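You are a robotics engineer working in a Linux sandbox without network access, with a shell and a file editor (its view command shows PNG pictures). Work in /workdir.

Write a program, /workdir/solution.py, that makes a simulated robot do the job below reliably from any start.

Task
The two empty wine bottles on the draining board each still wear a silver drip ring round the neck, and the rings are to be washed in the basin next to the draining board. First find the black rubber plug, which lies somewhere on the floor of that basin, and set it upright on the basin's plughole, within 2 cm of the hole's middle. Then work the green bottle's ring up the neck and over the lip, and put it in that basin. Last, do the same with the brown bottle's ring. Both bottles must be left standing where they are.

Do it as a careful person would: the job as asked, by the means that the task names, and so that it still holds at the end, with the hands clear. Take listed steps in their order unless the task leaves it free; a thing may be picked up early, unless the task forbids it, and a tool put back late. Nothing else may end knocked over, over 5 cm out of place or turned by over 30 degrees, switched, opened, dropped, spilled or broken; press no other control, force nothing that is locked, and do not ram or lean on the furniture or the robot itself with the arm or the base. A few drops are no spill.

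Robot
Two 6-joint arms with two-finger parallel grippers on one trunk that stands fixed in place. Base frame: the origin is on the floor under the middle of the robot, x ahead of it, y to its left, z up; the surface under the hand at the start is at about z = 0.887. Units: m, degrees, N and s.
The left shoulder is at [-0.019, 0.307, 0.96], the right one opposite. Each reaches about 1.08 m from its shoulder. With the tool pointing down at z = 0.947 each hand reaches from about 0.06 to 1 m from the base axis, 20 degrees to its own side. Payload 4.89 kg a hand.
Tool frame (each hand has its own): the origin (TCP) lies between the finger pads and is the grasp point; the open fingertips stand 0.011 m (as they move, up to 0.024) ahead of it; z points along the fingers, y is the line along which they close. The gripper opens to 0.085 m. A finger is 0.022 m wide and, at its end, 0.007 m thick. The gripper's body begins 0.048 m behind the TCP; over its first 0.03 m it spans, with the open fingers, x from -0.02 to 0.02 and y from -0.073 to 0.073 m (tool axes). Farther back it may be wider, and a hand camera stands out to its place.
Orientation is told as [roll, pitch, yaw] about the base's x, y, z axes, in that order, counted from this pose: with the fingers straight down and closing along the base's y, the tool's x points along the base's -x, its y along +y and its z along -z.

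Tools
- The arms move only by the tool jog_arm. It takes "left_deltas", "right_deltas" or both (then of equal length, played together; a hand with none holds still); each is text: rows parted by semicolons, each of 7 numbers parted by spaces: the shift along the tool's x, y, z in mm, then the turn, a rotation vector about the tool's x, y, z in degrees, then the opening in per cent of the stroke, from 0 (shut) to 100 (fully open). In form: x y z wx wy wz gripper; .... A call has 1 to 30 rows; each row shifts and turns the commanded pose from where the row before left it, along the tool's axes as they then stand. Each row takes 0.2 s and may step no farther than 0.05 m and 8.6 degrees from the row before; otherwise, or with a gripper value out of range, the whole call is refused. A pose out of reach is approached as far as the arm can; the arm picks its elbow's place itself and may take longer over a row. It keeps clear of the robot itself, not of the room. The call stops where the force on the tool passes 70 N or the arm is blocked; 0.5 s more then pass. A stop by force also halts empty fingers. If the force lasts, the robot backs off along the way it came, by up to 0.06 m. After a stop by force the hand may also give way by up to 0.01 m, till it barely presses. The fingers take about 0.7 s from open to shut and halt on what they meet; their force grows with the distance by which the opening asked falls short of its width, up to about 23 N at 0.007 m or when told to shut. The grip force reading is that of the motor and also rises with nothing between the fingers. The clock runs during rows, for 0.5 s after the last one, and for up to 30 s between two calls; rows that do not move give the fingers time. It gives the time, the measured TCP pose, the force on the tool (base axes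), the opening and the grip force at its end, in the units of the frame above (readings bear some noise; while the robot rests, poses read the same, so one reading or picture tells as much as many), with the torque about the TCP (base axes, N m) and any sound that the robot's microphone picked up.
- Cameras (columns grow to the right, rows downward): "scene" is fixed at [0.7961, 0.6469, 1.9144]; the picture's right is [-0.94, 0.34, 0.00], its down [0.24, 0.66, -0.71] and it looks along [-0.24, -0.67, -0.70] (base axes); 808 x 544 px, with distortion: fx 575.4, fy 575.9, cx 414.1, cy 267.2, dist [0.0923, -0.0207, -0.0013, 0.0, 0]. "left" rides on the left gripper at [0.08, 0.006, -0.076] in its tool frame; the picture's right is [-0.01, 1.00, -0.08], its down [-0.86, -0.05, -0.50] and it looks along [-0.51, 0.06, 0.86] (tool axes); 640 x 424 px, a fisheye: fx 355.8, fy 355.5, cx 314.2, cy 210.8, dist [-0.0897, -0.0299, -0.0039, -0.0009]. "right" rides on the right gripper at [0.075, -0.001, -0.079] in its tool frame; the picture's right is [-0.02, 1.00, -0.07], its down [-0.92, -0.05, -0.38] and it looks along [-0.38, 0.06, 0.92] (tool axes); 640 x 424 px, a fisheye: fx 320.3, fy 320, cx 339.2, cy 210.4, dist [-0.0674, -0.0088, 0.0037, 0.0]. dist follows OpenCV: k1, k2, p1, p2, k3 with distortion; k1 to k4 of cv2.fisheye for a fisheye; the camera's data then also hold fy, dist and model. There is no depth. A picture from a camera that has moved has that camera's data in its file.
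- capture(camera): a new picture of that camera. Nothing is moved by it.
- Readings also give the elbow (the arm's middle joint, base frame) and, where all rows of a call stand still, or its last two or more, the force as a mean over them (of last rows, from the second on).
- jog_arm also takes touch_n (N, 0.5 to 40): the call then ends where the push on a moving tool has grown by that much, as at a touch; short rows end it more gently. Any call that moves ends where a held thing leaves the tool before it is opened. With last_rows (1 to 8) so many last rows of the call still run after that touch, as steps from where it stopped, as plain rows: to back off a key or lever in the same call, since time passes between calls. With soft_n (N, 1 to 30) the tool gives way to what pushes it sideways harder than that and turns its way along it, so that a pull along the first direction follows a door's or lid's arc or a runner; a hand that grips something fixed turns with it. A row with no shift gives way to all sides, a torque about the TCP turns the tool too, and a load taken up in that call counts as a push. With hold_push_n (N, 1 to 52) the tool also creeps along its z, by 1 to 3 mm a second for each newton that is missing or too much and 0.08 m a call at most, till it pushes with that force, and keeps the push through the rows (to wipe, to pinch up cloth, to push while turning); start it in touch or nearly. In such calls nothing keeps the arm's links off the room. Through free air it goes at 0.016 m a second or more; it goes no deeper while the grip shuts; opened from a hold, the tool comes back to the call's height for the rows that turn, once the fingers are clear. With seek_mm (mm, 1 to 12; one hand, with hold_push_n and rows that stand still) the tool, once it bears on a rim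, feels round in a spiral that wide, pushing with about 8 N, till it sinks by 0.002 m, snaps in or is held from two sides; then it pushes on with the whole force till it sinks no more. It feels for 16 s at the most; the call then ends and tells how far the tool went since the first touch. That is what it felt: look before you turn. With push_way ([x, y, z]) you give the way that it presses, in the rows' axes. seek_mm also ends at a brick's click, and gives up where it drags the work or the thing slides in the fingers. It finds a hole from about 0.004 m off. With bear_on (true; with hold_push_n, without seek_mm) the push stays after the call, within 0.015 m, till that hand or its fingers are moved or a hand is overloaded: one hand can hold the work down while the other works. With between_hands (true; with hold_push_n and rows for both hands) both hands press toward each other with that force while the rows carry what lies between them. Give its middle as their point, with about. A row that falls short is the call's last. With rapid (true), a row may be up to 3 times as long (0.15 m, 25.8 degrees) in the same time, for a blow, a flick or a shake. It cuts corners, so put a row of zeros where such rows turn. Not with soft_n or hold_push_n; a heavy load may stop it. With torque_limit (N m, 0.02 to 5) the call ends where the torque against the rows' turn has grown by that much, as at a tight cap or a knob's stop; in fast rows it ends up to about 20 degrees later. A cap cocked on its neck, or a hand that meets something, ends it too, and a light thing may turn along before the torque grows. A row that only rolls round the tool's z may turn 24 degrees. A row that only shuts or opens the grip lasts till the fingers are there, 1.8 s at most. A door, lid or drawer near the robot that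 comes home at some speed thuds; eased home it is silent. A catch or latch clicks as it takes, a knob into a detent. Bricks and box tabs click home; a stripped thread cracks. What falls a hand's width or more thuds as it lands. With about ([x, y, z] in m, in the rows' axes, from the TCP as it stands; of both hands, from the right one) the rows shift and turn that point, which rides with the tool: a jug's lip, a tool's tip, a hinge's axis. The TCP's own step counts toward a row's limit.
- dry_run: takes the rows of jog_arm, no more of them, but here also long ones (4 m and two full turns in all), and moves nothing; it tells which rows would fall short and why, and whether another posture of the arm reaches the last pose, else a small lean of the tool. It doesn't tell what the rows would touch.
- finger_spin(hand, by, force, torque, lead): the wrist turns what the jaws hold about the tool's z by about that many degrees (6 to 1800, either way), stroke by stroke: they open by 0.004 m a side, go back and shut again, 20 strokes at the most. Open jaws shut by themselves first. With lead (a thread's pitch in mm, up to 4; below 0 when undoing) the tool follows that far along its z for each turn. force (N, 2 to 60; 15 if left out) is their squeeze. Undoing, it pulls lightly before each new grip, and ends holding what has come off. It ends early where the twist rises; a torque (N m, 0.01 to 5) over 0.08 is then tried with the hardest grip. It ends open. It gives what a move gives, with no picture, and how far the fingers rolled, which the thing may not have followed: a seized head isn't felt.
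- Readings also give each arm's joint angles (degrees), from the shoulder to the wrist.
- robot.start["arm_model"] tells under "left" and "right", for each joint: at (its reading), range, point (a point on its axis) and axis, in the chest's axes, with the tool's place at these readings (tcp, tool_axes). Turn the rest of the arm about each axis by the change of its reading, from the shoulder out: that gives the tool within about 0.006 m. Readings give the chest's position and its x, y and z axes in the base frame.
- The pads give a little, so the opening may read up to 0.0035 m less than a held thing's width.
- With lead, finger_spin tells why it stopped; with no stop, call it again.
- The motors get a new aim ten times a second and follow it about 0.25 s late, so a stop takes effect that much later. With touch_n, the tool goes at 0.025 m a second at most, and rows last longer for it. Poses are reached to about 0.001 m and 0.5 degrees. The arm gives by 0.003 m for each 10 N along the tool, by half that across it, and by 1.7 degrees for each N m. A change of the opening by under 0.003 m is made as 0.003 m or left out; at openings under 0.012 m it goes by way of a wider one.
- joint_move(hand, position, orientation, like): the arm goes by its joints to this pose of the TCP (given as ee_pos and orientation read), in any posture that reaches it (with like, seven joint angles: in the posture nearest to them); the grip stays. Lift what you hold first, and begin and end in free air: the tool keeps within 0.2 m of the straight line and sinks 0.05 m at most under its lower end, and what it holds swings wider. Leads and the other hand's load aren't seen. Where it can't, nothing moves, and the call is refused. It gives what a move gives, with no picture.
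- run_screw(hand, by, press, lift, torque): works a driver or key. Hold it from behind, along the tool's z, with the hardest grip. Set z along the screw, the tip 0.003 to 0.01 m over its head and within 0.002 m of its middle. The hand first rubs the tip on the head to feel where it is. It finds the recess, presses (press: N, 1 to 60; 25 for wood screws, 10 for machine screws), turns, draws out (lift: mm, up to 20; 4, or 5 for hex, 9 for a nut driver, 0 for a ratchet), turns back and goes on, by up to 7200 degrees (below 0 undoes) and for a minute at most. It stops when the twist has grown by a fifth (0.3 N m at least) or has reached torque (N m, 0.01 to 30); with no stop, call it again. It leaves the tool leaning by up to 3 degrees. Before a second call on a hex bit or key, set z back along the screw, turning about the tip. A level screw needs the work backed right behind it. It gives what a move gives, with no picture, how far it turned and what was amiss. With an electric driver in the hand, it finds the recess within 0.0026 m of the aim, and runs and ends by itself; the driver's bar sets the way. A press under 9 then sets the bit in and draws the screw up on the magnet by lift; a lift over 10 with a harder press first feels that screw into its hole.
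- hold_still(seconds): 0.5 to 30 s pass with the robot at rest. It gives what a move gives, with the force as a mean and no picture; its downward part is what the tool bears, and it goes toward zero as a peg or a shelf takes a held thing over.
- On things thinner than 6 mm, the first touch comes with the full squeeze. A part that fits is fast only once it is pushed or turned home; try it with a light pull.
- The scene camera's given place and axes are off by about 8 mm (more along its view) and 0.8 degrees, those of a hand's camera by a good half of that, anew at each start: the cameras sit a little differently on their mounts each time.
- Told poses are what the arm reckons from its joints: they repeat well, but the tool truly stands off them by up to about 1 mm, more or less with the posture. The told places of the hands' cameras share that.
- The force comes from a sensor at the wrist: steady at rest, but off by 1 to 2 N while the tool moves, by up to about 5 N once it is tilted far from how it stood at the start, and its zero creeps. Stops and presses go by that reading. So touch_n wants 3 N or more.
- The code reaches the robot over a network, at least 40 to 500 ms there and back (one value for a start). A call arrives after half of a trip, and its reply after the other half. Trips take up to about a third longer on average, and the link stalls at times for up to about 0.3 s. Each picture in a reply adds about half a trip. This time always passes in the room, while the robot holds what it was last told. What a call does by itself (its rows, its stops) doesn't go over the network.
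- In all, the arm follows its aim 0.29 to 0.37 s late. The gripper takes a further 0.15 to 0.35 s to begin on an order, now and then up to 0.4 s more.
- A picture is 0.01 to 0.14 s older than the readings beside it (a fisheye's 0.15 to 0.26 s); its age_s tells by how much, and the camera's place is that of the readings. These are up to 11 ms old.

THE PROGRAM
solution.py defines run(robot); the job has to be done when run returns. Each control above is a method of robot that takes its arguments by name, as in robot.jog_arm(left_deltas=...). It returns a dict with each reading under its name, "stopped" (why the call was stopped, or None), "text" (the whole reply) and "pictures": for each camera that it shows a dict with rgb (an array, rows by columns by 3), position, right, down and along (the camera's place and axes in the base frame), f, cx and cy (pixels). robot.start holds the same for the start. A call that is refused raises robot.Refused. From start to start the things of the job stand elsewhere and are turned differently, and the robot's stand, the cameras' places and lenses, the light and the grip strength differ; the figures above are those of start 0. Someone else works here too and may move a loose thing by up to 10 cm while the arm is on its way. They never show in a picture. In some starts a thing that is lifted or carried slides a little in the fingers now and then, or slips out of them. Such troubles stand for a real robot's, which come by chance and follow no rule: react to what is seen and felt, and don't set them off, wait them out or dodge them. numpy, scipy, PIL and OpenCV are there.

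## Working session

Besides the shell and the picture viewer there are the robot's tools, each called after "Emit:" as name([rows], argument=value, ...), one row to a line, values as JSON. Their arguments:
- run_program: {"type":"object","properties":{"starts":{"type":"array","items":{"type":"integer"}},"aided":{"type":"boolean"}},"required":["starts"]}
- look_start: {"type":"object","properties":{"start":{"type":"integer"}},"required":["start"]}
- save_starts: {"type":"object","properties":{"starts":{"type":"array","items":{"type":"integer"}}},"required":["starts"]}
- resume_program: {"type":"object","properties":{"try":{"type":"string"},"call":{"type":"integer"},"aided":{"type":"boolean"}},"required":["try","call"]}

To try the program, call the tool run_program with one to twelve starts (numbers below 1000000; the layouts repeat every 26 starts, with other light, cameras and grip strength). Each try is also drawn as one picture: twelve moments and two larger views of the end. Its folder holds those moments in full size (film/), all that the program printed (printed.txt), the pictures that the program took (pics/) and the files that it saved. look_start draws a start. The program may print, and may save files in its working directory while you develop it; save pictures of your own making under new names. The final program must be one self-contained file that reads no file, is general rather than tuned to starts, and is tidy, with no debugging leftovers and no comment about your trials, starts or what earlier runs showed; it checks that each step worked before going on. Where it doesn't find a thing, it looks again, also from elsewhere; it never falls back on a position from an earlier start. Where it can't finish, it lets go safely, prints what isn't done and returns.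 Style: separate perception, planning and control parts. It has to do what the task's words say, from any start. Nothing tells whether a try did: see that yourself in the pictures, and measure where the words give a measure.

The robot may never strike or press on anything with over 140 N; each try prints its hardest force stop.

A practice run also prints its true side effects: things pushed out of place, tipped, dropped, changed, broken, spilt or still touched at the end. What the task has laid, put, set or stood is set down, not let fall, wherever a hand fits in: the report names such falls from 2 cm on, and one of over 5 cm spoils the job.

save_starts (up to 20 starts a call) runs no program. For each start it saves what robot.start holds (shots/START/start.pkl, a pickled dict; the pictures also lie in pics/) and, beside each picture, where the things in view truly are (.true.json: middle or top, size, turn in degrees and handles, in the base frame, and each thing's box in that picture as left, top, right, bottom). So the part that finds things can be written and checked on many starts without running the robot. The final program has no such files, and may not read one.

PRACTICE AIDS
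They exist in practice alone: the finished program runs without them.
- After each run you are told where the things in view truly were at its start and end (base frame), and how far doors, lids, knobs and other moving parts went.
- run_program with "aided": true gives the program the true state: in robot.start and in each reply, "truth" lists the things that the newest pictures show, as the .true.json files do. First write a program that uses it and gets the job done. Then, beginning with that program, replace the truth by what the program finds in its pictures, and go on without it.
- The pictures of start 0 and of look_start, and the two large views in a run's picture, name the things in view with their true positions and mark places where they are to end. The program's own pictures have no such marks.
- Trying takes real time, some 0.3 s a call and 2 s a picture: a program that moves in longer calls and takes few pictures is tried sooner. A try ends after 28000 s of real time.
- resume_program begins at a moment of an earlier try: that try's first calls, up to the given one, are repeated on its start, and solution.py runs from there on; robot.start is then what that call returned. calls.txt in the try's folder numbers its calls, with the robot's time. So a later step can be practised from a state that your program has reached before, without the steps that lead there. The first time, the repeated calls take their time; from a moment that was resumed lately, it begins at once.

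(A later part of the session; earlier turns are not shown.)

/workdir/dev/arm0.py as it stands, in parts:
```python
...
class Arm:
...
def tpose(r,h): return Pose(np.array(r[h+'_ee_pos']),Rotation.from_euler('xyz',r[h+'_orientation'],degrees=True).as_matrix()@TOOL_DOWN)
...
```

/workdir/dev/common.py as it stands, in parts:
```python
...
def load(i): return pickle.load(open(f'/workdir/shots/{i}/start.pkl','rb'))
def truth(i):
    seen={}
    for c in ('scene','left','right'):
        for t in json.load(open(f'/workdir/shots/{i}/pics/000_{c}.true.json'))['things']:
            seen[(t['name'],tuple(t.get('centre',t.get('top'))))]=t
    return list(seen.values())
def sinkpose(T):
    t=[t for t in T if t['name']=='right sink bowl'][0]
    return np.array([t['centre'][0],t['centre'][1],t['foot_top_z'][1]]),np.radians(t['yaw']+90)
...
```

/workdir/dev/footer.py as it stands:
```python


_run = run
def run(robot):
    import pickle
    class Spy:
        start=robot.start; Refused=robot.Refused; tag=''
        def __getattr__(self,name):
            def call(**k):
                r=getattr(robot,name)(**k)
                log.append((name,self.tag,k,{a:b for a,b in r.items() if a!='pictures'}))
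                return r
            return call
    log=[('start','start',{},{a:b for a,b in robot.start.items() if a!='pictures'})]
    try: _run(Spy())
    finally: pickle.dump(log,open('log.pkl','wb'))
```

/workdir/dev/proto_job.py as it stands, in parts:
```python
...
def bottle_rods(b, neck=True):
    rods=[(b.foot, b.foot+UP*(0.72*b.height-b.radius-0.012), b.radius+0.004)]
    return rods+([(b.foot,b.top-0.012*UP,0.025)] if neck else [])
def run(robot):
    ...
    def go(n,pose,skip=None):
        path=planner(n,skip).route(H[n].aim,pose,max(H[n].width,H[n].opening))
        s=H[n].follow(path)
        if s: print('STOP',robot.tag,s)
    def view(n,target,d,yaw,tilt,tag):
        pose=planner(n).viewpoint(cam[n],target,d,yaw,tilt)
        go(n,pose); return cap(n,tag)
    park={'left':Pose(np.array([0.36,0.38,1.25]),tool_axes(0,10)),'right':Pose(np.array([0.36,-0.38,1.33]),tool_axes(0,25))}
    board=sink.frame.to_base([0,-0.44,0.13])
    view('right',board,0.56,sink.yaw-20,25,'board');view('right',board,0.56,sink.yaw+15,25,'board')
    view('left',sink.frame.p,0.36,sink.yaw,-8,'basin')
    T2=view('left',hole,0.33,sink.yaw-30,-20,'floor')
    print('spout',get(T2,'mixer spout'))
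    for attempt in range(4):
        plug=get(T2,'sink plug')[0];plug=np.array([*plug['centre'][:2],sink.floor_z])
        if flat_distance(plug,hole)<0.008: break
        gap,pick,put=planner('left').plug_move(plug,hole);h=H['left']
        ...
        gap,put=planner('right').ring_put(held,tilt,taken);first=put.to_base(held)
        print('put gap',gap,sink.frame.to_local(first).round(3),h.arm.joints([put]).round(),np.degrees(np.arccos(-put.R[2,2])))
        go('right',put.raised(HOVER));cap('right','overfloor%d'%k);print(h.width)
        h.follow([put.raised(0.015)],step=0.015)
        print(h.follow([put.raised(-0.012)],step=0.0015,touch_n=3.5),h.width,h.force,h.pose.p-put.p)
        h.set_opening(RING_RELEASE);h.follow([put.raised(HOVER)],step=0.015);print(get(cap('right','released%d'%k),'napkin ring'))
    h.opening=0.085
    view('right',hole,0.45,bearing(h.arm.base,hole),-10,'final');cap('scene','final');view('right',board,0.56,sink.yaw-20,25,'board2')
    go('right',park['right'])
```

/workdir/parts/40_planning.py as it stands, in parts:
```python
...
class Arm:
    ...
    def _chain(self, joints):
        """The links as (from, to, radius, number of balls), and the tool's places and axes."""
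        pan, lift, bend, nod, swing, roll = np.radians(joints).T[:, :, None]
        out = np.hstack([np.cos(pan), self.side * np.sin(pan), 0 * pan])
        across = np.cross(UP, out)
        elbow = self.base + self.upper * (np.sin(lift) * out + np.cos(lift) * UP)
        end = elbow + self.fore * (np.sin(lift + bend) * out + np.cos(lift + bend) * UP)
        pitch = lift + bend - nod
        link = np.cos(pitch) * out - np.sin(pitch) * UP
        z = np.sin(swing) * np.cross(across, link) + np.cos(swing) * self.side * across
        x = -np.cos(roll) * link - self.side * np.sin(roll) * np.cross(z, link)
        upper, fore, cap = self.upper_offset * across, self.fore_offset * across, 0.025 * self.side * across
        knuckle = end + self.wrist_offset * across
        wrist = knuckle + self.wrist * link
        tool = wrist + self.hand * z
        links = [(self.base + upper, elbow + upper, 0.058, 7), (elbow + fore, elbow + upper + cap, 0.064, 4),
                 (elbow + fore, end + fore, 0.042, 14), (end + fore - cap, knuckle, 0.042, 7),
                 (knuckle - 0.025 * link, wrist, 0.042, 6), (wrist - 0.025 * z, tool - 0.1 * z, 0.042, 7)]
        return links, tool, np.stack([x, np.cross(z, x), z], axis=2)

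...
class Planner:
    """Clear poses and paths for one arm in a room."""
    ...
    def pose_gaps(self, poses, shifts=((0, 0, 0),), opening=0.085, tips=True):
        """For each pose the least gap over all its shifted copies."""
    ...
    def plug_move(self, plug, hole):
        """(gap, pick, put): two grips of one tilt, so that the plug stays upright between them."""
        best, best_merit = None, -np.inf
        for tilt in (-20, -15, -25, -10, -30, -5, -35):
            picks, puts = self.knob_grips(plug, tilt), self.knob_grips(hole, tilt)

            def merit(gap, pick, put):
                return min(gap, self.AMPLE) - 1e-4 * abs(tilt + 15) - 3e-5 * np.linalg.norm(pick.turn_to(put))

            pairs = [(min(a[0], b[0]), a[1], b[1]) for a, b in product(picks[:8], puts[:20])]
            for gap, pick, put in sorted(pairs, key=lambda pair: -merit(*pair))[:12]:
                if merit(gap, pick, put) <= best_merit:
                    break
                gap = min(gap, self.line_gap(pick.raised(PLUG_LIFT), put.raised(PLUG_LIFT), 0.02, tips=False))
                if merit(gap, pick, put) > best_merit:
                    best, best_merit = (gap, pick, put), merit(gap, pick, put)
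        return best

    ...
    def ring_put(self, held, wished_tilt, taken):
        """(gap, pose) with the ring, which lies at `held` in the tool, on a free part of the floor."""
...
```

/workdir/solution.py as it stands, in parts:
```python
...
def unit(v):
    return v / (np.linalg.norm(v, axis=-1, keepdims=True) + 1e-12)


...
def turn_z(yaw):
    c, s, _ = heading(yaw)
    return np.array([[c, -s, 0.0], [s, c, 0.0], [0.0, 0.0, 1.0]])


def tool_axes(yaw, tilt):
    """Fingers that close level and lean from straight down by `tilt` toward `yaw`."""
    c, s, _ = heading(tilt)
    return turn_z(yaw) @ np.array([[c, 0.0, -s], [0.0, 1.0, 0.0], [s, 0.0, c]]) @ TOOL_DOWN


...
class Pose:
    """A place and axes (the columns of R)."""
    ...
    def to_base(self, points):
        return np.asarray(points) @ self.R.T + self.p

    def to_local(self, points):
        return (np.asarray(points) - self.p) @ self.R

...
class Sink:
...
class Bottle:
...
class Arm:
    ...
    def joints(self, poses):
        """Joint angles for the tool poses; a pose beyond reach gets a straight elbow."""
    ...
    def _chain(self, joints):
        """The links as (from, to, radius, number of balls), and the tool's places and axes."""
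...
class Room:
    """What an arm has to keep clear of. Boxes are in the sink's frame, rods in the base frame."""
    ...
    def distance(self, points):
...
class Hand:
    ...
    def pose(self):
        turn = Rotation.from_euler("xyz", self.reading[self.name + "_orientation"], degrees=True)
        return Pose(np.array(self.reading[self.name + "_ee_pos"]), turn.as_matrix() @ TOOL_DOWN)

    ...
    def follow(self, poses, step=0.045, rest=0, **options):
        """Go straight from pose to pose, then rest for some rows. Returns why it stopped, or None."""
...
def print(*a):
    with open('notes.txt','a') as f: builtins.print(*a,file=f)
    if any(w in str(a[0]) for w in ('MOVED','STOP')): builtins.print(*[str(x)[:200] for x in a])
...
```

View /workdir/pics/m.png

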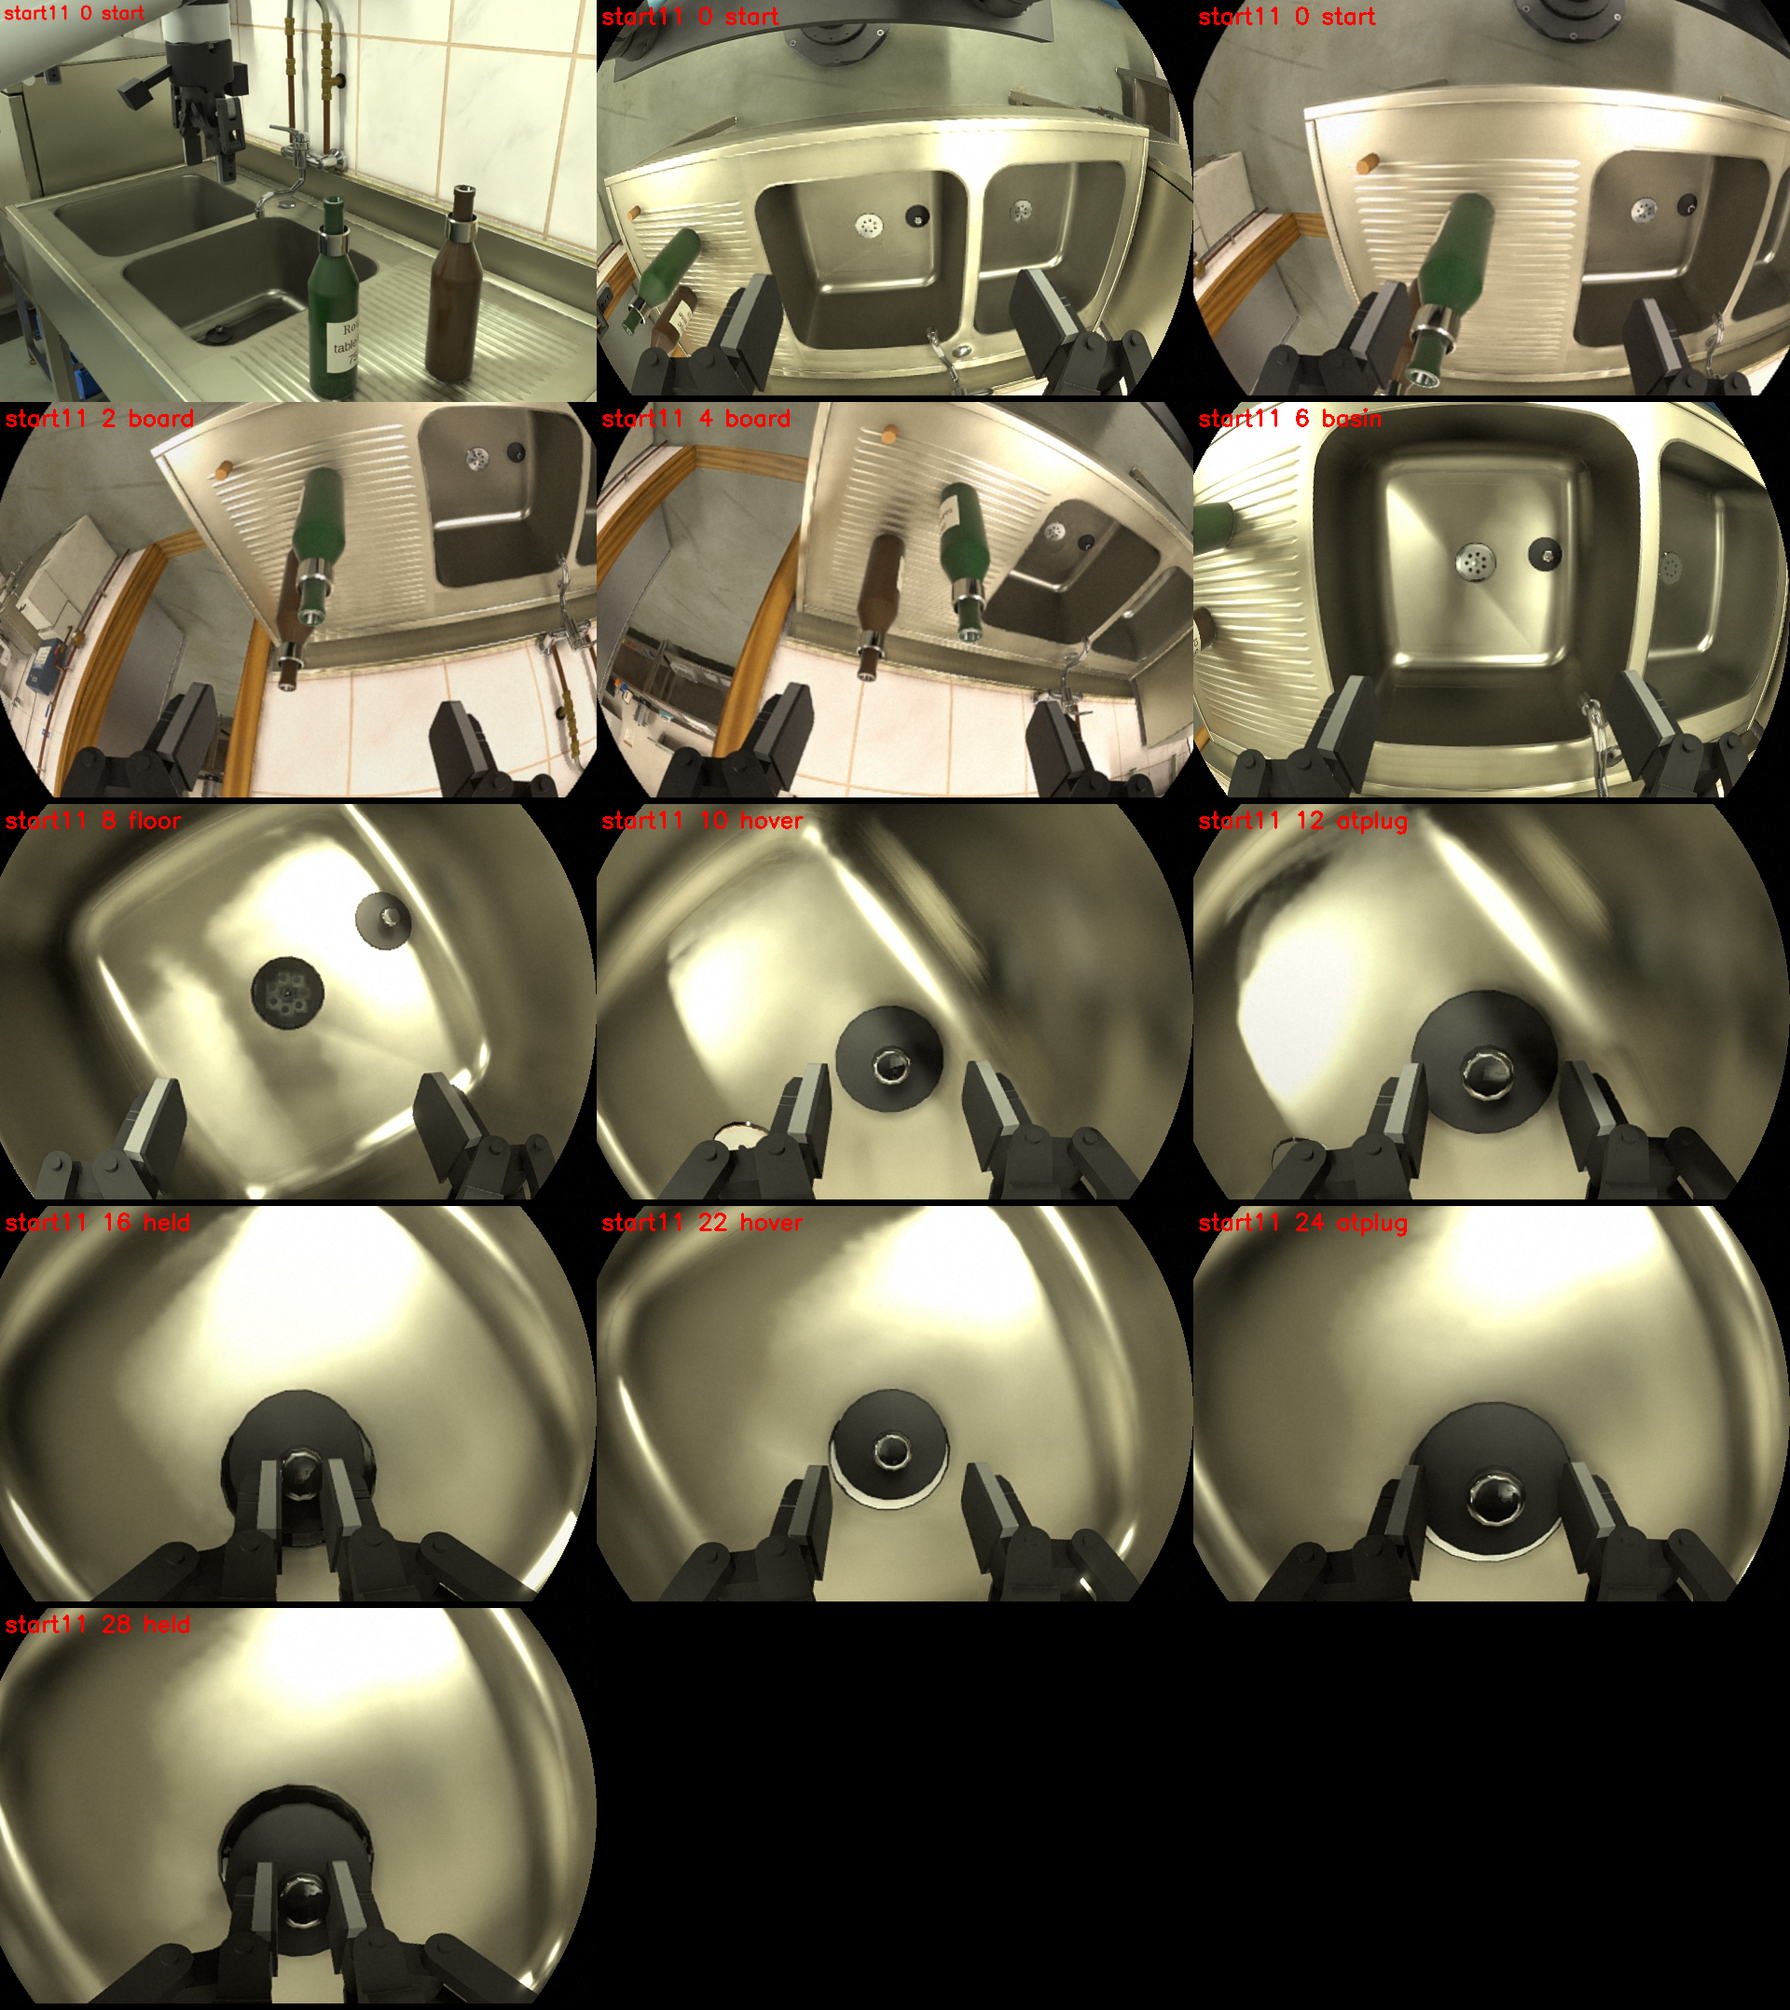

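```bash
cd /workdir/dev && cat > lean.py <<'EOF'
import sys,glob,pickle,re; sys.path.insert(0,'/workdir')
import solution as S, numpy as np
from arm0 import tpose
np.set_printoptions(precision=3,suppress=True,linewidth=200)
rows=[]
for d in sorted(glob.glob('/workdir/runs/00[45]_*')):
    log=pickle.load(open(d+'/log.pkl','rb'));st=log[0][3]
    chest=S.Pose(np.array(st["chest position"]),np.array(st["chest axes"]).T)
    b=[t for t in st['truth'] if t['name']=='right sink bowl'][0]
    sink=S.Sink(S.Pose(np.array([*b['centre'][:2],b['foot_top_z'][1]]),S.turn_z(b['yaw']+90)))
    room=S.Room(sink,[],[])
    for k,(name,tag,args,r) in enumerate(log):
        if name!='jog_arm': continue
        h='left' if 'left_deltas' in args else 'right'
        arm=S.Arm(st['arm_model'][h],chest)
        P=tpose(r,h);P=S.Pose(P.p,P.R);j=arm.joints([P]);links,_,_=arm._chain(j)
        out=[]
        for a,b_,rad,n in links[2:]:
            pts=np.linspace(a[0],b_[0],60);dd=room.distance(pts);i=dd.argmin();out.append((dd[i],i/59,sink.frame.to_local(pts[i])))
        lean=re.findall(r'(\w+) leant on something, up to (\d+)',r['text'])
        if min(o[0] for o in out)<0.072 or lean: rows.append((min(o[0] for o in out),d[-11:],k,h[0],lean,[(round(o[0],3),round(o[1],2)) for o in out],out[0][2],j[0].round()))
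for r in sorted(rows,key=lambda r:r[0])[:45]: print(*r[1:])
EOF
python lean.py 2>&1 | sed 's/np.float64//g'; grep -h "leant" ../runs/005_start{6,11}/*.txt | cut -c1-200 | head
```

```text
005_start11 13 l [('forearm', '19')] [((0.066), (1.0)), ((0.066), (0.0)), ((0.055), (1.0)), ((0.054), (0.05))] [0.009 0.21  0.066] [  5.  51.  85. 113. 100. -21.]
005_start11 11 l [('forearm', '72')] [((0.066), (1.0)), ((0.066), (0.0)), ((0.056), (1.0)), ((0.055), (0.05))] [0.008 0.21  0.066] [  5.  51.  85. 114. 100. -21.]
005_start11 14 l [('forearm', '15')] [((0.071), (1.0)), ((0.071), (0.0)), ((0.057), (1.0)), ((0.055), (0.07))] [0.006 0.211 0.071] [  5.  50.  85. 112. 100. -21.]
005_start15 17 l [] [((0.102), (0.29)), ((0.091), (0.0)), ((0.065), (1.0)), ((0.057), (0.0))] [-0.202  0.145  0.101] [ 22.  84.  16.  72. 111. -32.]
/005_start0 70 r [] [((0.075), (0.59)), ((0.077), (1.0)), ((0.057), (0.0)), ((0.057), (0.05))] [-0.174 -0.104  0.058] [ 34.  76.  45. 135. 116.  60.]
005_start15 18 l [] [((0.103), (0.29)), ((0.091), (0.0)), ((0.065), (1.0)), ((0.057), (0.0))] [-0.202  0.145  0.101] [ 22.  84.  16.  72. 111. -32.]
/005_start0 71 r [] [((0.075), (0.59)), ((0.077), (1.0)), ((0.057), (0.0)), ((0.057), (0.05))] [-0.174 -0.104  0.058] [ 34.  76.  45. 135. 116.  60.]
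005_start11 9 l [] [((0.116), (1.0)), ((0.116), (0.0)), ((0.058), (1.0)), ((0.058), (0.31))] [0.006 0.21  0.116] [  5.  46.  85. 108. 100. -21.]
/005_start0 69 r [] [((0.085), (0.61)), ((0.078), (1.0)), ((0.058), (0.0)), ((0.061), (0.15))] [-0.17  -0.101  0.068] [ 34.  74.  46. 134. 116.  60.]
/005_start6 9 l [] [((0.1), (1.0)), ((0.092), (0.44)), ((0.067), (1.0)), ((0.058), (0.46))] [0.035 0.195 0.115] [ 19.  71.  31.  86. 101. -31.]
005_start11 15 l [] [((0.078), (1.0)), ((0.06), (0.0)), ((0.13), (1.0)), ((0.13), (0.1))] [0.04  0.079 0.071] [ 15.  57.  70. 103.  99. -19.]
005_start11 17 l [] [((0.078), (1.0)), ((0.061), (0.0)), ((0.13), (1.0)), ((0.13), (0.1))] [0.04  0.079 0.071] [ 15.  57.  70. 104.  99. -19.]
005_start11 18 l [] [((0.078), (1.0)), ((0.061), (0.0)), ((0.13), (1.0)), ((0.13), (0.1))] [0.04  0.079 0.071] [ 15.  57.  70. 104.  99. -19.]
005_start15 15 l [] [((0.11), (0.29)), ((0.092), (0.0)), ((0.066), (1.0)), ((0.061), (0.0))] [-0.203  0.146  0.109] [ 22.  83.  17.  71. 111. -32.]
005_start15 11 l [] [((0.076), (0.85)), ((0.061), (0.0)), ((0.153), (1.0)), ((0.137), (1.0))] [-0.027  0.134  0.041] [ 16.  73.  46. 109. 124. -72.]
005_start15 13 l [] [((0.076), (0.85)), ((0.061), (0.0)), ((0.153), (1.0)), ((0.137), (1.0))] [-0.027  0.134  0.042] [ 16.  73.  46. 109. 124. -72.]
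/005_start6 13 l [('forearm', '30')] [((0.062), (1.0)), ((0.062), (0.0)), ((0.067), (1.0)), ((0.066), (0.17))] [0.034 0.195 0.062] [ 19.  75.  32.  91. 101. -31.]
/005_start6 11 l [('forearm', '29')] [((0.062), (1.0)), ((0.062), (0.0)), ((0.066), (1.0)), ((0.066), (0.17))] [0.035 0.195 0.062] [ 19.  75.  32.  91. 101. -31.]
/005_start0 72 r [] [((0.113), (0.66)), ((0.083), (1.0)), ((0.063), (0.0)), ((0.07), (0.44))] [-0.161 -0.091  0.095] [ 34.  70.  47. 132. 117.  60.]
/005_start6 14 l [('forearm', '29')] [((0.064), (1.0)), ((0.064), (0.0)), ((0.065), (1.0)), ((0.065), (0.17))] [0.034 0.196 0.064] [ 19.  74.  33.  89. 100. -31.]
005_start15 14 l [] [((0.082), (1.0)), ((0.066), (0.0)), ((0.154), (1.0)), ((0.138), (1.0))] [0.022 0.115 0.029] [ 16.  72.  46. 108. 124. -72.]
/005_start0 67 r [] [((0.116), (0.66)), ((0.086), (1.0)), ((0.066), (0.0)), ((0.072), (0.46))] [-0.159 -0.092  0.098] [ 34.  70.  47. 131. 116.  60.]
/005_start4 11 l [] [((0.088), (0.97)), ((0.067), (0.0)), ((0.16), (1.0)), ((0.147), (0.0))] [-0.008  0.117  0.035] [ 16.  65.  62. 108. 120. -55.]
/005_start4 13 l [] [((0.088), (0.97)), ((0.067), (0.0)), ((0.16), (1.0)), ((0.147), (0.0))] [-0.008  0.117  0.035] [ 16.  65.  62. 108. 120. -55.]
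/005_start4 18 l [] [((0.1), (1.0)), ((0.075), (0.0)), ((0.076), (1.0)), ((0.067), (0.0))] [0.057 0.029 0.052] [ 20.  76.  34.  79. 107. -27.]
/005_start4 17 l [] [((0.1), (1.0)), ((0.075), (0.0)), ((0.076), (1.0)), ((0.067), (0.0))] [0.057 0.029 0.052] [ 20.  76.  34.  79. 107. -27.]
005_start11 19 l [] [((0.086), (1.0)), ((0.07), (0.0)), ((0.148), (1.0)), ((0.144), (0.37))] [0.041 0.08  0.117] [ 15.  53.  70.  99.  99. -19.]
/005_start8 13 l [] [((0.107), (0.85)), ((0.075), (1.0)), ((0.07), (0.0)), ((0.079), (0.17))] [-0.159  0.057  0.088] [ 31.  65.  56. 104. 100. -28.]
/005_start8 11 l [] [((0.107), (0.85)), ((0.075), (1.0)), ((0.07), (0.0)), ((0.079), (0.17))] [-0.159  0.057  0.087] [ 31.  65.  56. 103. 100. -28.]
/005_start0 46 r [] [((0.121), (0.76)), ((0.077), (1.0)), ((0.071), (0.0)), ((0.074), (0.03))] [-0.148 -0.083  0.096] [ 34.  66.  55.  98. 101. 156.]
/005_start0 45 r [] [((0.121), (0.76)), ((0.077), (1.0)), ((0.071), (0.0)), ((0.074), (0.03))] [-0.148 -0.083  0.096] [ 34.  66.  55.  98. 101. 156.]
/005_start4 15 l [] [((0.1), (1.0)), ((0.076), (0.0)), ((0.077), (1.0)), ((0.071), (0.0))] [0.057 0.029 0.063] [ 20.  75.  34.  78. 107. -27.]
/005_start5 70 r [] [((0.078), (0.76)), ((0.072), (0.0)), ((0.103), (1.0)), ((0.089), (0.0))] [-0.075 -0.135  0.046] [ 25.  73.  45. 112. 125. 102.]
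```

View /workdir/runs/005_start11/film/01_14s.png

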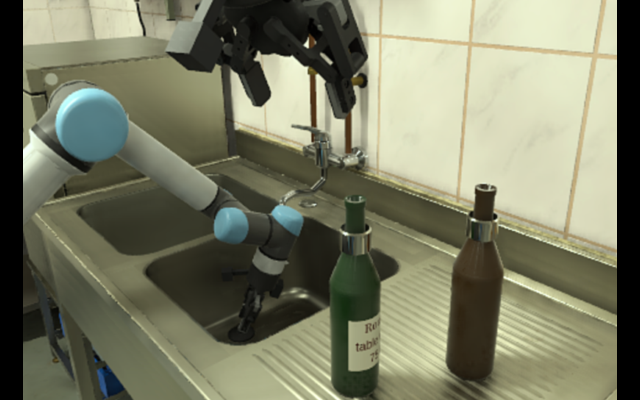

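```bash
cd /workdir/dev && python - <<'EOF'
import pickle,json
log=pickle.load(open('../runs/005_start11/log.pkl','rb'))
print(log[11][3]['text'][:900])
print(log[11][3]['left_joint angles'],log[11][3]['left_elbow'])
for t in log[0][3]['truth']: print(json.dumps(t)[:260])
print(log[0][3]['arm_model']['left'])
EOF
```

```text
t: 13.9
left_ee_pos: [0.6556, 0.2774, 0.6891]
left_orientation: [0.7, 24.1, -27.8]
left_force: [-1.0, -0.5, 0.3]
left_moment: [0.04, -0.15, -0.06]
left_width: 0.0504
left_grip_force: 0.0
left_joint angles: [4.7, 50.8, 0.0, 85.0, 113.7, 99.8, -21.3]
left_elbow: [0.3881, 0.386, 1.2278]
right_ee_pos: [0.4232, -0.3633, 1.3641]
right_orientation: [0.0, -25.0, 19.9]
right_force: [-0.7, -1.4, 1.3]
right_moment: [0.16, 0.02, 0.09]
right_width: 0.0852
right_grip_force: 0.0
right_joint angles: [-25.1, -26.8, 0.0, 83.9, 75.4, 72.7, -42.2]
right_elbow: [-0.11, -0.3319, 1.339]
left joints allow a turn about the tool's z of: [150.0, -190.0]
the left forearm leant on something, up to 72 N
chest position: [-0.0003, -0.0002, 0.96]
chest axes: [[1.0, 0.0, 0.0004], [0.0, 1.0, 0.0002], [-0.0004, -0.0002, 1.0]]
hardest press of base, trunk or arm so far: 36 N
stops so far: 1
stopped in row 13 (left hand): th
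[4.7, 50.8, 0.0, 85.0, 113.7, 99.8, -21.3] [0.3881, 0.386, 1.2278]
{"name": "sink plug", "centre": [0.643, 0.28, 0.656], "size": [0.066, 0.066, 0.029], "yaw": 54.0, "tilt": 0, "foot_top_z": [0.641, 0.67]}
{"name": "right sink bowl plughole", "top": [0.67, 0.153, 0.642], "size": [0.024, 0.024], "yaw": -85.0}
{"name": "napkin ring", "centre": [0.586, -0.24, 1.127], "size": [0.044, 0.038, 0.032], "yaw": 28.0, "tilt": 0, "foot_top_z": [1.111, 1.144]}
{"name": "right sink bowl", "centre": [0.67, 0.153, 0.756], "size": [0.42, 0.464, 0.252], "yaw": -85.0, "tilt": 0, "foot_top_z": [0.63, 0.882]}
{"name": "napkin ring", "centre": [0.755, -0.318, 1.127], "size": [0.044, 0.038, 0.032], "yaw": 156.0, "tilt": 0, "foot_top_z": [1.111, 1.144]}
{"name": "empty wine bottle", "centre": [0.586, -0.24, 1.034], "size": [0.073, 0.073, 0.304], "yaw": 28.0, "tilt": 0, "foot_top_z": [0.881, 1.186]}
{"name": "empty wine bottle", "centre": [0.755, -0.318, 1.034], "size": [0.073, 0.073, 0.304], "yaw": 156.0, "tilt": 0, "foot_top_z": [0.881, 1.186]}
{"name": "wine cork", "centre": [0.509, -0.402, 0.902], "size": [0.024, 0.024, 0.042], "yaw": -124.0, "tilt": 0, "foot_top_z": [0.881, 0.923]}
{'at': [18.83, -13.14, 0.0, 73.66, 60.62, 90.06, 18.8], 'range': [[-170.0, 170.0], [-95.0, 112.0], [0.0, 0.0], [2.0, 164.0], [-66.0, 273.0], [-170.0, 170.0], [-175.0, 175.0]], 'point': [[0.06, 0.42, 0.0], [0.0155, 0.2894, 0.0], [0.0155, 0.2894, 0.0], [-0.0337, 0.4446, 0.4139], [0.2892, 0.3344, 0.6068], [0.2483, 0.2142, 0.6068], [0.3431, 0.182, 0.507]], 'axis': [[0.0, 0.0, -1.0], [0.3227, 0.9465, 0.0], [0.0, 0.0, 0.0], [0.3227, 0.9465, 0.0], [-0.3227, -0.9465, 0.0], [0.9465, -0.3227, 0.0019], [-0.0021, -0.0004, 1.0]], 'slides': [False, False, False, False, False, False, False], 'tcp': [0.3434, 0.1821, 0.3649], 'tool_axes':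 [[-1.0, 0.0005, -0.0021], [0.0005, 1.0, 0.0004], [0.0021, 0.0004, -1.0]]}
```

```bash
cd /workdir && cat dev/feas.py | head -60; cat dev/arm0.py | head -12; nproc
```

```text
from arm0 import *
from common import load,truth,sinkpose
def box(P,lo,hi):
    d=np.maximum(np.array(lo)-P,P-np.array(hi))
    return np.linalg.norm(np.maximum(d,0),axis=-1)+np.minimum(d.max(-1),0)
def seg(P,a,b):
    a,b=np.array(a),np.array(b);t=np.clip(dot(P-a,b-a)/dot(b-a,b-a),0,1)
    return np.linalg.norm(P-a-t[...,None]*(b-a),axis=-1)
def sdf(sink,bottles,X):
    P=sink.to_local(X)
    d=np.abs(P[...,:2])-(0.16,0.138)
    ins=0.06-(np.linalg.norm(np.maximum(d,0),axis=-1)+np.minimum(d.max(-1),0))
    z=P[...,2]
    top=np.where(z>0,np.hypot(np.maximum(ins,0),z),np.maximum(np.minimum(ins+0.06*z,z+0.24+0.015),z))
    top=np.where(P[...,0]<-0.28,1,top)
    D=[top,box(P,(-0.31,-0.7,-1),(-0.28,0.7,0.01)),0.35-P[...,0],seg(P,(0.31,0.193,0.07),(0.125,0.128,0.07))-0.03,box(P,(0.25,0.07,0.05),(0.4,0.32,0.24)),box(P,(0.12,-0.03,0.58),(0.4,0.42,1.3)),box(P,(0.29,-0.6,0.48),(0.4,-0.4,0.75))]
    for b in bottles:
        c=np.array(b['centre']);f,t=b['foot_top_z']
        D.append(seg(X,[*c[:2],f],[*c[:2],t-0.125])-0.04-0.005)
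        D.append(seg(X,[*c[:2],f],[*c[:2],t-0.012])-0.02-0.005)
    return np.min(D,0)
def clear(arm,sink,bottles,p,R,op):
    q,span,C,r=arm.balls(p,R,op)
    c=(sdf(sink,bottles,C)-r).min(1)
    ok=(span<0.809)&(q[:,4]>20)&(q[:,4]<160)&(abs(q[:,5])<170)
    return np.where(ok,c,-1),q
s=load(0); chest=Pose(np.array(s['chest position']),np.array(s['chest axes']).T)
arms={h:Arm(s['arm_model'][h],chest) for h in ('left','right')}
if __name__=='__main__':
  for i in range(16):
    T=truth(i);o,a=sinkpose(T);sink=Pose(o,turn_z(np.degrees(a)))
    bottles=[t for t in T if 'bottle' in t['name']];plug=[t for t in T if t['name']=='sink plug'][0]
    print('==',i,'plug',sink.to_local(plug['centre']).round(3)[:2],'bottles',[sink.to_local(b['centre']).round(2)[:2].tolist() for b in bottles])
    yaws=np.arange(-180,180,10)
    for h,arm in arms.items():
        out=[]
        for tilt in (-30,-20,-10,0,10):
            R=np.array([tool_axes(y,tilt) for y in yaws])
            res=[]
            for xy in (plug['centre'],o):
                c,q=clear(arm,sink,bottles,np.tile([xy[0],xy[1],o[2]-0.24+0.034],(len(R),1)),R,0.05)
                c=np.where(abs(q[:,5])<100,c,-1)
                res.append('%d@%d'%(1000*c.max(),yaws[c.argmax()]) if c.max()>-1 else 'X')
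            out.append(f'{tilt}:'+'/'.join(res))
        print('  plug',h,'  '.join(out))
    for h,arm in arms.items():
        out=[]
        for tilt in (0,10,20,30,40,45,55):
            cand=[(u,v,y) for u in np.arange(-0.15,0.151,0.025) for v in np.arange(-0.13,0.131,0.026) if np.hypot(u,v)>0.085 for y in yaws]
            cand=np.array(cand);RR={y:tool_axes(y,tilt) for y in yaws}
            p=sink.to_base(np.c_[cand[:,:2],np.full(len(cand),-0.24+0.028)]);R=np.array([RR[int(y)] for y in cand[:,2]])
            c,q=clear(arm,sink,bottles,p,R,0.06);k=c.argmax()
            out.append('%d: %d(%d,%d,%d)'%(tilt,1000*c[k],100*cand[k,0],100*cand[k,1],cand[k,2]))
        print('  ring',h,'  '.join(out))
exec(open('/workdir/parts/10_geometry.py').read())
class Arm:
    def __init__(self, model, chest):
        at = np.array(model["at"]); point = chest.to_base(model["point"]); axis = np.array(model["axis"]) @ chest.R.T
        self.side = float(np.sign(axis[0][2]))
        self.base = point[0]
        across = axis[1]
        def length(a,b):
            d=point[b]-point[a]
            return float(np.linalg.norm(d-dot(d,across)*across))
        self.upper, self.fore, self.wrist = length(1,3), length(3,4), abs(float(dot(point[6]-point[5],axis[5])))
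        self.hand = abs(float(dot(chest.to_base(model["tcp"]) - point[5],axis[6])))
2
```

```bash
cd /workdir && python - <<'EOF'
s=open('parts/40_planning.py').read()
old=s[s.index("        links = [(self.base + upper"):s.index("        return links, tool")]
new='''        links = [(self.base + upper, elbow + upper, 0.062, 7), (elbow + fore, elbow + upper + cap, 0.075, 4),
                 (elbow + fore, end + fore, 0.054, 14), (end + fore - cap, end + fore, 0.070, 2),
                 (end + fore, knuckle, 0.047, 6), (knuckle - 0.025 * link, wrist, 0.044, 6),
                 (wrist - 0.025 * z, tool - 0.1 * z, 0.042, 7)]
'''
s=s.replace(old,new).replace("for tilt in (-20, -15, -25, -10, -30, -5, -35):","for tilt in (-20, -15, -25, -10, -30, -5, -35, 0, -40):")
open('parts/40_planning.py','w').write(s)
EOF
cat parts/10* parts/15* parts/20* parts/40* parts/50* dev/proto_job.py dev/footer.py > solution.py
cat > dev/feas2.py <<'EOF'
import sys,time; sys.path.insert(0,'/workdir')
import solution as S, numpy as np
from common import load,truth,sinkpose
np.set_printoptions(precision=3,suppress=True,linewidth=200)
s=load(0); chest=S.Pose(np.array(s['chest position']),np.array(s['chest axes']).T)
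arms={h:S.Arm(s['arm_model'][h],chest) for h in ('left','right')}
def world(i):
    T=truth(i);o,a=sinkpose(T);sink=S.Sink(S.Pose(o,S.turn_z(np.degrees(a))))
    B=[S.Bottle('x',np.array([*t['centre'][:2],t['foot_top_z'][0]]),t['size'][2],t['size'][0]/2) for t in T if 'bottle' in t['name']]
    plug=[t for t in T if t['name']=='sink plug'][0]
    return sink,B,np.array([*plug['centre'][:2],sink.floor_z])
if __name__=='__main__':
  for i in range(16):
    sink,B,plug=world(i);hole=sink.frame.to_base([0,0,-0.233]);out=[];t=time.time()
    for h,arm in arms.items():
        P=S.Planner(arm,S.Room(sink,[],[r for b in B for r in S.bottle_rods(b)]))
        m=P.plug_move(plug,hole)
        out.append((h[0],None) if m is None else (h[0],round(1000*m[0]),round(np.degrees(np.arccos(-m[1].R[2,2]))),(1000*P.pose_gaps(m[1:],opening=0.05,tips=False)).round()))
    r=P.ring_put(np.array([0,0,0.008]),45,[(hole,0.095)])
    print(i,sink.frame.p[:2],sink.frame.to_local(plug)[:2],*out,'ring',r and (round(1000*r[0]),round(np.degrees(np.arccos(-r[1].R[2,2])))),round(time.time()-t,1))
EOF
cd dev; python feas2.py
```

```text
0 [0.747 0.015] [-0.123 -0.065] ('l', 30, 20, array([30., 33.])) ('r', -1, 35, array([-1., -1.])) ring (9, 30) 0.9
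1 [0.793 0.075] [-0.027  0.062] ('l', 23, 30, array([23., 26.])) ('r', 23, 15, array([23., 25.])) ring (30, 35) 0.5
2 [0.775 0.16 ] [-0.063 -0.043] ('l', 30, 15, array([48., 30.])) ('r', 8, 20, array([ 8., 10.])) ring (18, 25) 0.7
3 [ 0.776 -0.057] [-0.068 -0.059] ('l', 30, 15, array([34., 30.])) ('r', 26, 30, array([26., 26.])) ring (30, 35) 0.6
4 [0.735 0.108] [0.024 0.108] ('l', 6, 40, array([7., 6.])) ('r', 18, 15, array([18., 19.])) ring (35, 35) 0.5
5 [0.734 0.007] [0.063 0.051] ('l', 18, 30, array([18., 32.])) ('r', 33, 20, array([33., 33.])) ring (51, 35) 0.6
6 [ 0.747 -0.037] [0.035 0.113] ('l', -8, 35, array([-8.,  1.])) ('r', 15, 20, array([16., 34.])) ring (28, 35) 0.6
7 [0.812 0.027] [-0.088  0.048] ('l', 28, 30, array([30., 28.])) ('r', 31, 15, array([34., 31.])) ring (32, 35) 0.5
8 [0.788 0.008] [-0.136 -0.05 ] ('l', 26, 25, array([26., 37.])) ('r', 30, 30, array([30., 32.])) ring (44, 35) 0.6
9 [ 0.789 -0.04 ] [-0.086  0.107] ('l', -3, 35, array([-3.,  4.])) ('r', 28, 15, array([28., 29.])) ring (30, 35) 0.5
10 [0.807 0.092] [-0.125 -0.01 ] ('l', 30, 20, array([30., 31.])) ('r', 16, 15, array([16., 19.])) ring (28, 30) 0.5
11 [0.67  0.153] [-0.016  0.129] ('l', -9, 40, array([-9., -8.])) ('r', 1, 15, array([1., 2.])) ring (31, 35) 0.5
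12 [0.729 0.102] [-0.052 -0.075] ('l', 30, 15, array([30., 30.])) ('r', 12, 30, array([12., 26.])) ring (35, 35) 0.6
13 [0.742 0.051] [-0.097  0.047] ('l', 31, 30, array([35., 31.])) ('r', 30, 15, array([32., 30.])) ring (31, 35) 0.6
14 [0.783 0.057] [-0.029  0.056] ('l', 28, 30, array([28., 29.])) ('r', 30, 15, array([30., 30.])) ring (31, 35) 0.5
15 [0.766 0.085] [0.085 0.106] ('l', -8, 35, array([-8.,  1.])) ('r', None) ring (33, 35) 0.4
```

```bash
cd /workdir && python - <<'EOF'
s=open('parts/40_planning.py').read()
s=s.replace("(end + fore - cap, end + fore, 0.070, 2),","(end + fore, end + fore, 0.070, 1),")
open('parts/40_planning.py','w').write(s)
p=open('dev/proto_job.py').read()
p=p[:p.index("    board=sink.frame.to_base")]+'''
    go('right',park['right'])
    h=H['left'];h.opening=0.0
    R=tool_axes(sink.yaw,0)
    def at(x,y,z): return Pose(sink.frame.to_base([x,y,z]),R)
    for x,y in ((0,0.21),(0.03,0.2),(0,0.235),(-0.12,0.22),(0,0.27),(-0.245,0.1),(-0.235,0.0)):
        go('left',at(x,y,0.075))
        s=h.follow([at(x,y,0.005)],step=0.0024,touch_n=3)
        builtins.print('top',x,y,bool(s),sink.frame.to_local(h.pose.p).round(4),h.force)
        h.follow([at(x,y,0.075)])
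    for a,b in (((0,0.15),(0,0.2)),((-0.17,0.05),(-0.225,0.05))):
        go('left',at(*a,0.075));h.follow([at(*a,0.012)])
        s=h.follow([at(*b,0.012)],step=0.002,touch_n=3)
        builtins.print('side',a,bool(s),sink.frame.to_local(h.pose.p).round(4),h.force)
        h.follow([at(*a,0.012),at(*a,0.075)])
    go('left',park['left'])
'''
open('dev/probe_job.py','w').write(p)
EOF
cat parts/10* parts/15* parts/20* parts/40* parts/50* dev/probe_job.py dev/footer.py > solution.py; cd dev; python fake.py 11 | tail -3
```

```text
side (0, 0.15) False [0.     0.2    0.0121] [0. 0. 0.]
side (-0.17, 0.05) False [-0.225   0.05    0.0121] [0. 0. 0.]
11 354 0.8
```

Emit:
run_program(starts=[11], aided=true)

```text
start 11: the program ran to its end; ended at 83 s after 31 calls; force stops 0; side effects: none; picture: runs/006_start11/film.png
truly, at the start (base frame, m): sink plug middle [0.643, 0.28, 0.656], turned 54.0 degrees; right sink bowl plughole top [0.67, 0.153, 0.642], turned -85.0 degrees; napkin ring middle [0.586, -0.24, 1.127], turned 28.0 degrees; right sink bowl middle [0.67, 0.153, 0.756], turned -85.0 degrees; napkin ring middle [0.755, -0.318, 1.127], turned 156.0 degrees; empty wine bottle middle [0.586, -0.24, 1.034], turned 28.0 degrees; empty wine bottle middle [0.755, -0.318, 1.034], turned 156.0 degrees; wine cork middle [0.509, -0.402, 0.902], turned -124.0 degrees
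truly, at the end (base frame, m): sink plug middle [0.643, 0.28, 0.656], turned 54.0 degrees; right sink bowl plughole top [0.67, 0.153, 0.642], turned -85.0 degrees; napkin ring middle [0.586, -0.24, 1.127], turned 28.0 degrees; right sink bowl middle [0.67, 0.153, 0.756], turned -85.0 degrees; napkin ring middle [0.755, -0.318, 1.127], turned 156.0 degrees; empty wine bottle middle [0.586, -0.24, 1.034], turned 28.0 degrees; empty wine bottle middle [0.755, -0.318, 1.034], turned 156.0 degrees
truly, parts that move: mixer spout turns from -45 (shut) to 45 (open) degrees: 19 at the start, 19 to 19 on the way, 19 at the end; mixer head turns from -60 (shut) to 60 (open) degrees: -60 at the start, -60 to -60 on the way, -60 at the end; mixer lever turns from 0 (shut) to 28 (open) degrees: -0 at the start, -0 to -0 on the way, -0 at the end
top 0 0.21 True [0.0003 0.2103 0.0235] [0.4 0.2 0.9]
top 0.03 0.2 True [0.0296 0.1999 0.0234] [ 0.1 -1.1  0.6]
top 0 0.235 True [0.0005 0.2351 0.0237] [-0.1  0.1  1. ]
top -0.12 0.22 True [-0.1199  0.2197  0.0235] [-0.1 -0.3  0.3]
top 0 0.27 False [-1.000e-04  2.698e-01  5.900e-03] [ 0.4 -0.5  0.2]
top -0.245 0.1 True [-0.2448  0.0996  0.0236] [ 0.2 -0.1  0.8]
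top -0.235 0.0 True [-2.351e-01 -1.000e-04  2.340e-02] [0.1 0.5 1.3]
side (0, 0.15) True [-0.0005  0.1862  0.0118] [ 0.9 -0.7 -0.2]
side (-0.17, 0.05) True [-0.2078  0.0504  0.0122] [ 0.9 -0.3 -0.5]
```

```bash
cd /workdir && python - <<'EOF'
s=open('parts/40_planning.py').read()
old=s[s.index("        links = [(self.base + upper"):s.index("        return links, tool")]
new='''        links = [(self.base + upper, elbow + upper, 0.07, 7), (elbow + fore, elbow + upper + cap, 0.075, 4),
                 (elbow + fore, end + fore + 0.018 * unit(end - elbow), 0.06, 14),
                 (end + fore - cap, knuckle, 0.05, 7), (knuckle - 0.025 * link, wrist, 0.046, 6),
                 (wrist - 0.025 * z, tool - 0.1 * z, 0.044, 7)]
'''
s=s.replace(old,new).replace("0, -40):","0, -40, -46):")
open('parts/40_planning.py','w').write(s)
s=open('parts/15_things.py').read()
open('parts/15_things.py','w').write(s)
EOF
cat parts/10* parts/15* parts/20* parts/40* parts/50* dev/proto_job.py dev/footer.py > solution.py; cd dev; python feas2.py
```

```text
0 [0.747 0.015] [-0.123 -0.065] ('l', 30, 20, array([30., 36.])) ('r', -5, 35, array([-5., -3.])) ring (3, 30) 0.9
1 [0.793 0.075] [-0.027  0.062] ('l', 27, 25, array([27., 50.])) ('r', 26, 10, array([26., 26.])) ring (31, 35) 0.6
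2 [0.775 0.16 ] [-0.063 -0.043] ('l', 33, 15, array([67., 33.])) ('r', 8, 15, array([10.,  8.])) ring (22, 25) 0.7
3 [ 0.776 -0.057] [-0.068 -0.059] ('l', 32, 15, array([40., 32.])) ('r', 30, 25, array([30., 40.])) ring (46, 35) 0.7
4 [0.735 0.108] [0.024 0.108] ('l', 16, 35, array([16., 24.])) ('r', 18, 15, array([18., 20.])) ring (34, 35) 0.6
5 [0.734 0.007] [0.063 0.051] ('l', 30, 30, array([35., 30.])) ('r', 33, 15, array([40., 33.])) ring (44, 35) 0.7
6 [ 0.747 -0.037] [0.035 0.113] ('l', 8, 35, array([11.,  8.])) ('r', 15, 20, array([19., 18.])) ring (39, 35) 0.7
7 [0.812 0.027] [-0.088  0.048] ('l', 38, 25, array([38., 38.])) ('r', 30, 10, array([31., 30.])) ring (31, 35) 0.6
8 [0.788 0.008] [-0.136 -0.05 ] ('l', 26, 25, array([26., 32.])) ('r', 31, 25, array([31., 35.])) ring (45, 35) 0.7
9 [ 0.789 -0.04 ] [-0.086  0.107] ('l', 8, 35, array([17.,  8.])) ('r', 32, 20, array([34., 32.])) ring (38, 35) 0.7
10 [0.807 0.092] [-0.125 -0.01 ] ('l', 32, 20, array([32., 34.])) ('r', 19, 15, array([20., 19.])) ring (26, 30) 0.8
11 [0.67  0.153] [-0.016  0.129] ('l', 11, 40, array([11., 17.])) ('r', 1, 20, array([1., 7.])) ring (43, 35) 0.6
12 [0.729 0.102] [-0.052 -0.075] ('l', 30, 15, array([30., 32.])) ('r', 29, 30, array([31., 29.])) ring (34, 35) 0.7
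13 [0.742 0.051] [-0.097  0.047] ('l', 34, 25, array([37., 34.])) ('r', 32, 15, array([39., 32.])) ring (33, 35) 0.7
14 [0.783 0.057] [-0.029  0.056] ('l', 32, 25, array([32., 53.])) ('r', 30, 15, array([30., 40.])) ring (35, 35) 0.6
15 [0.766 0.085] [0.085 0.106] ('l', 8, 35, array([12., 10.])) ('r', None) ring (32, 35) 0.4
```

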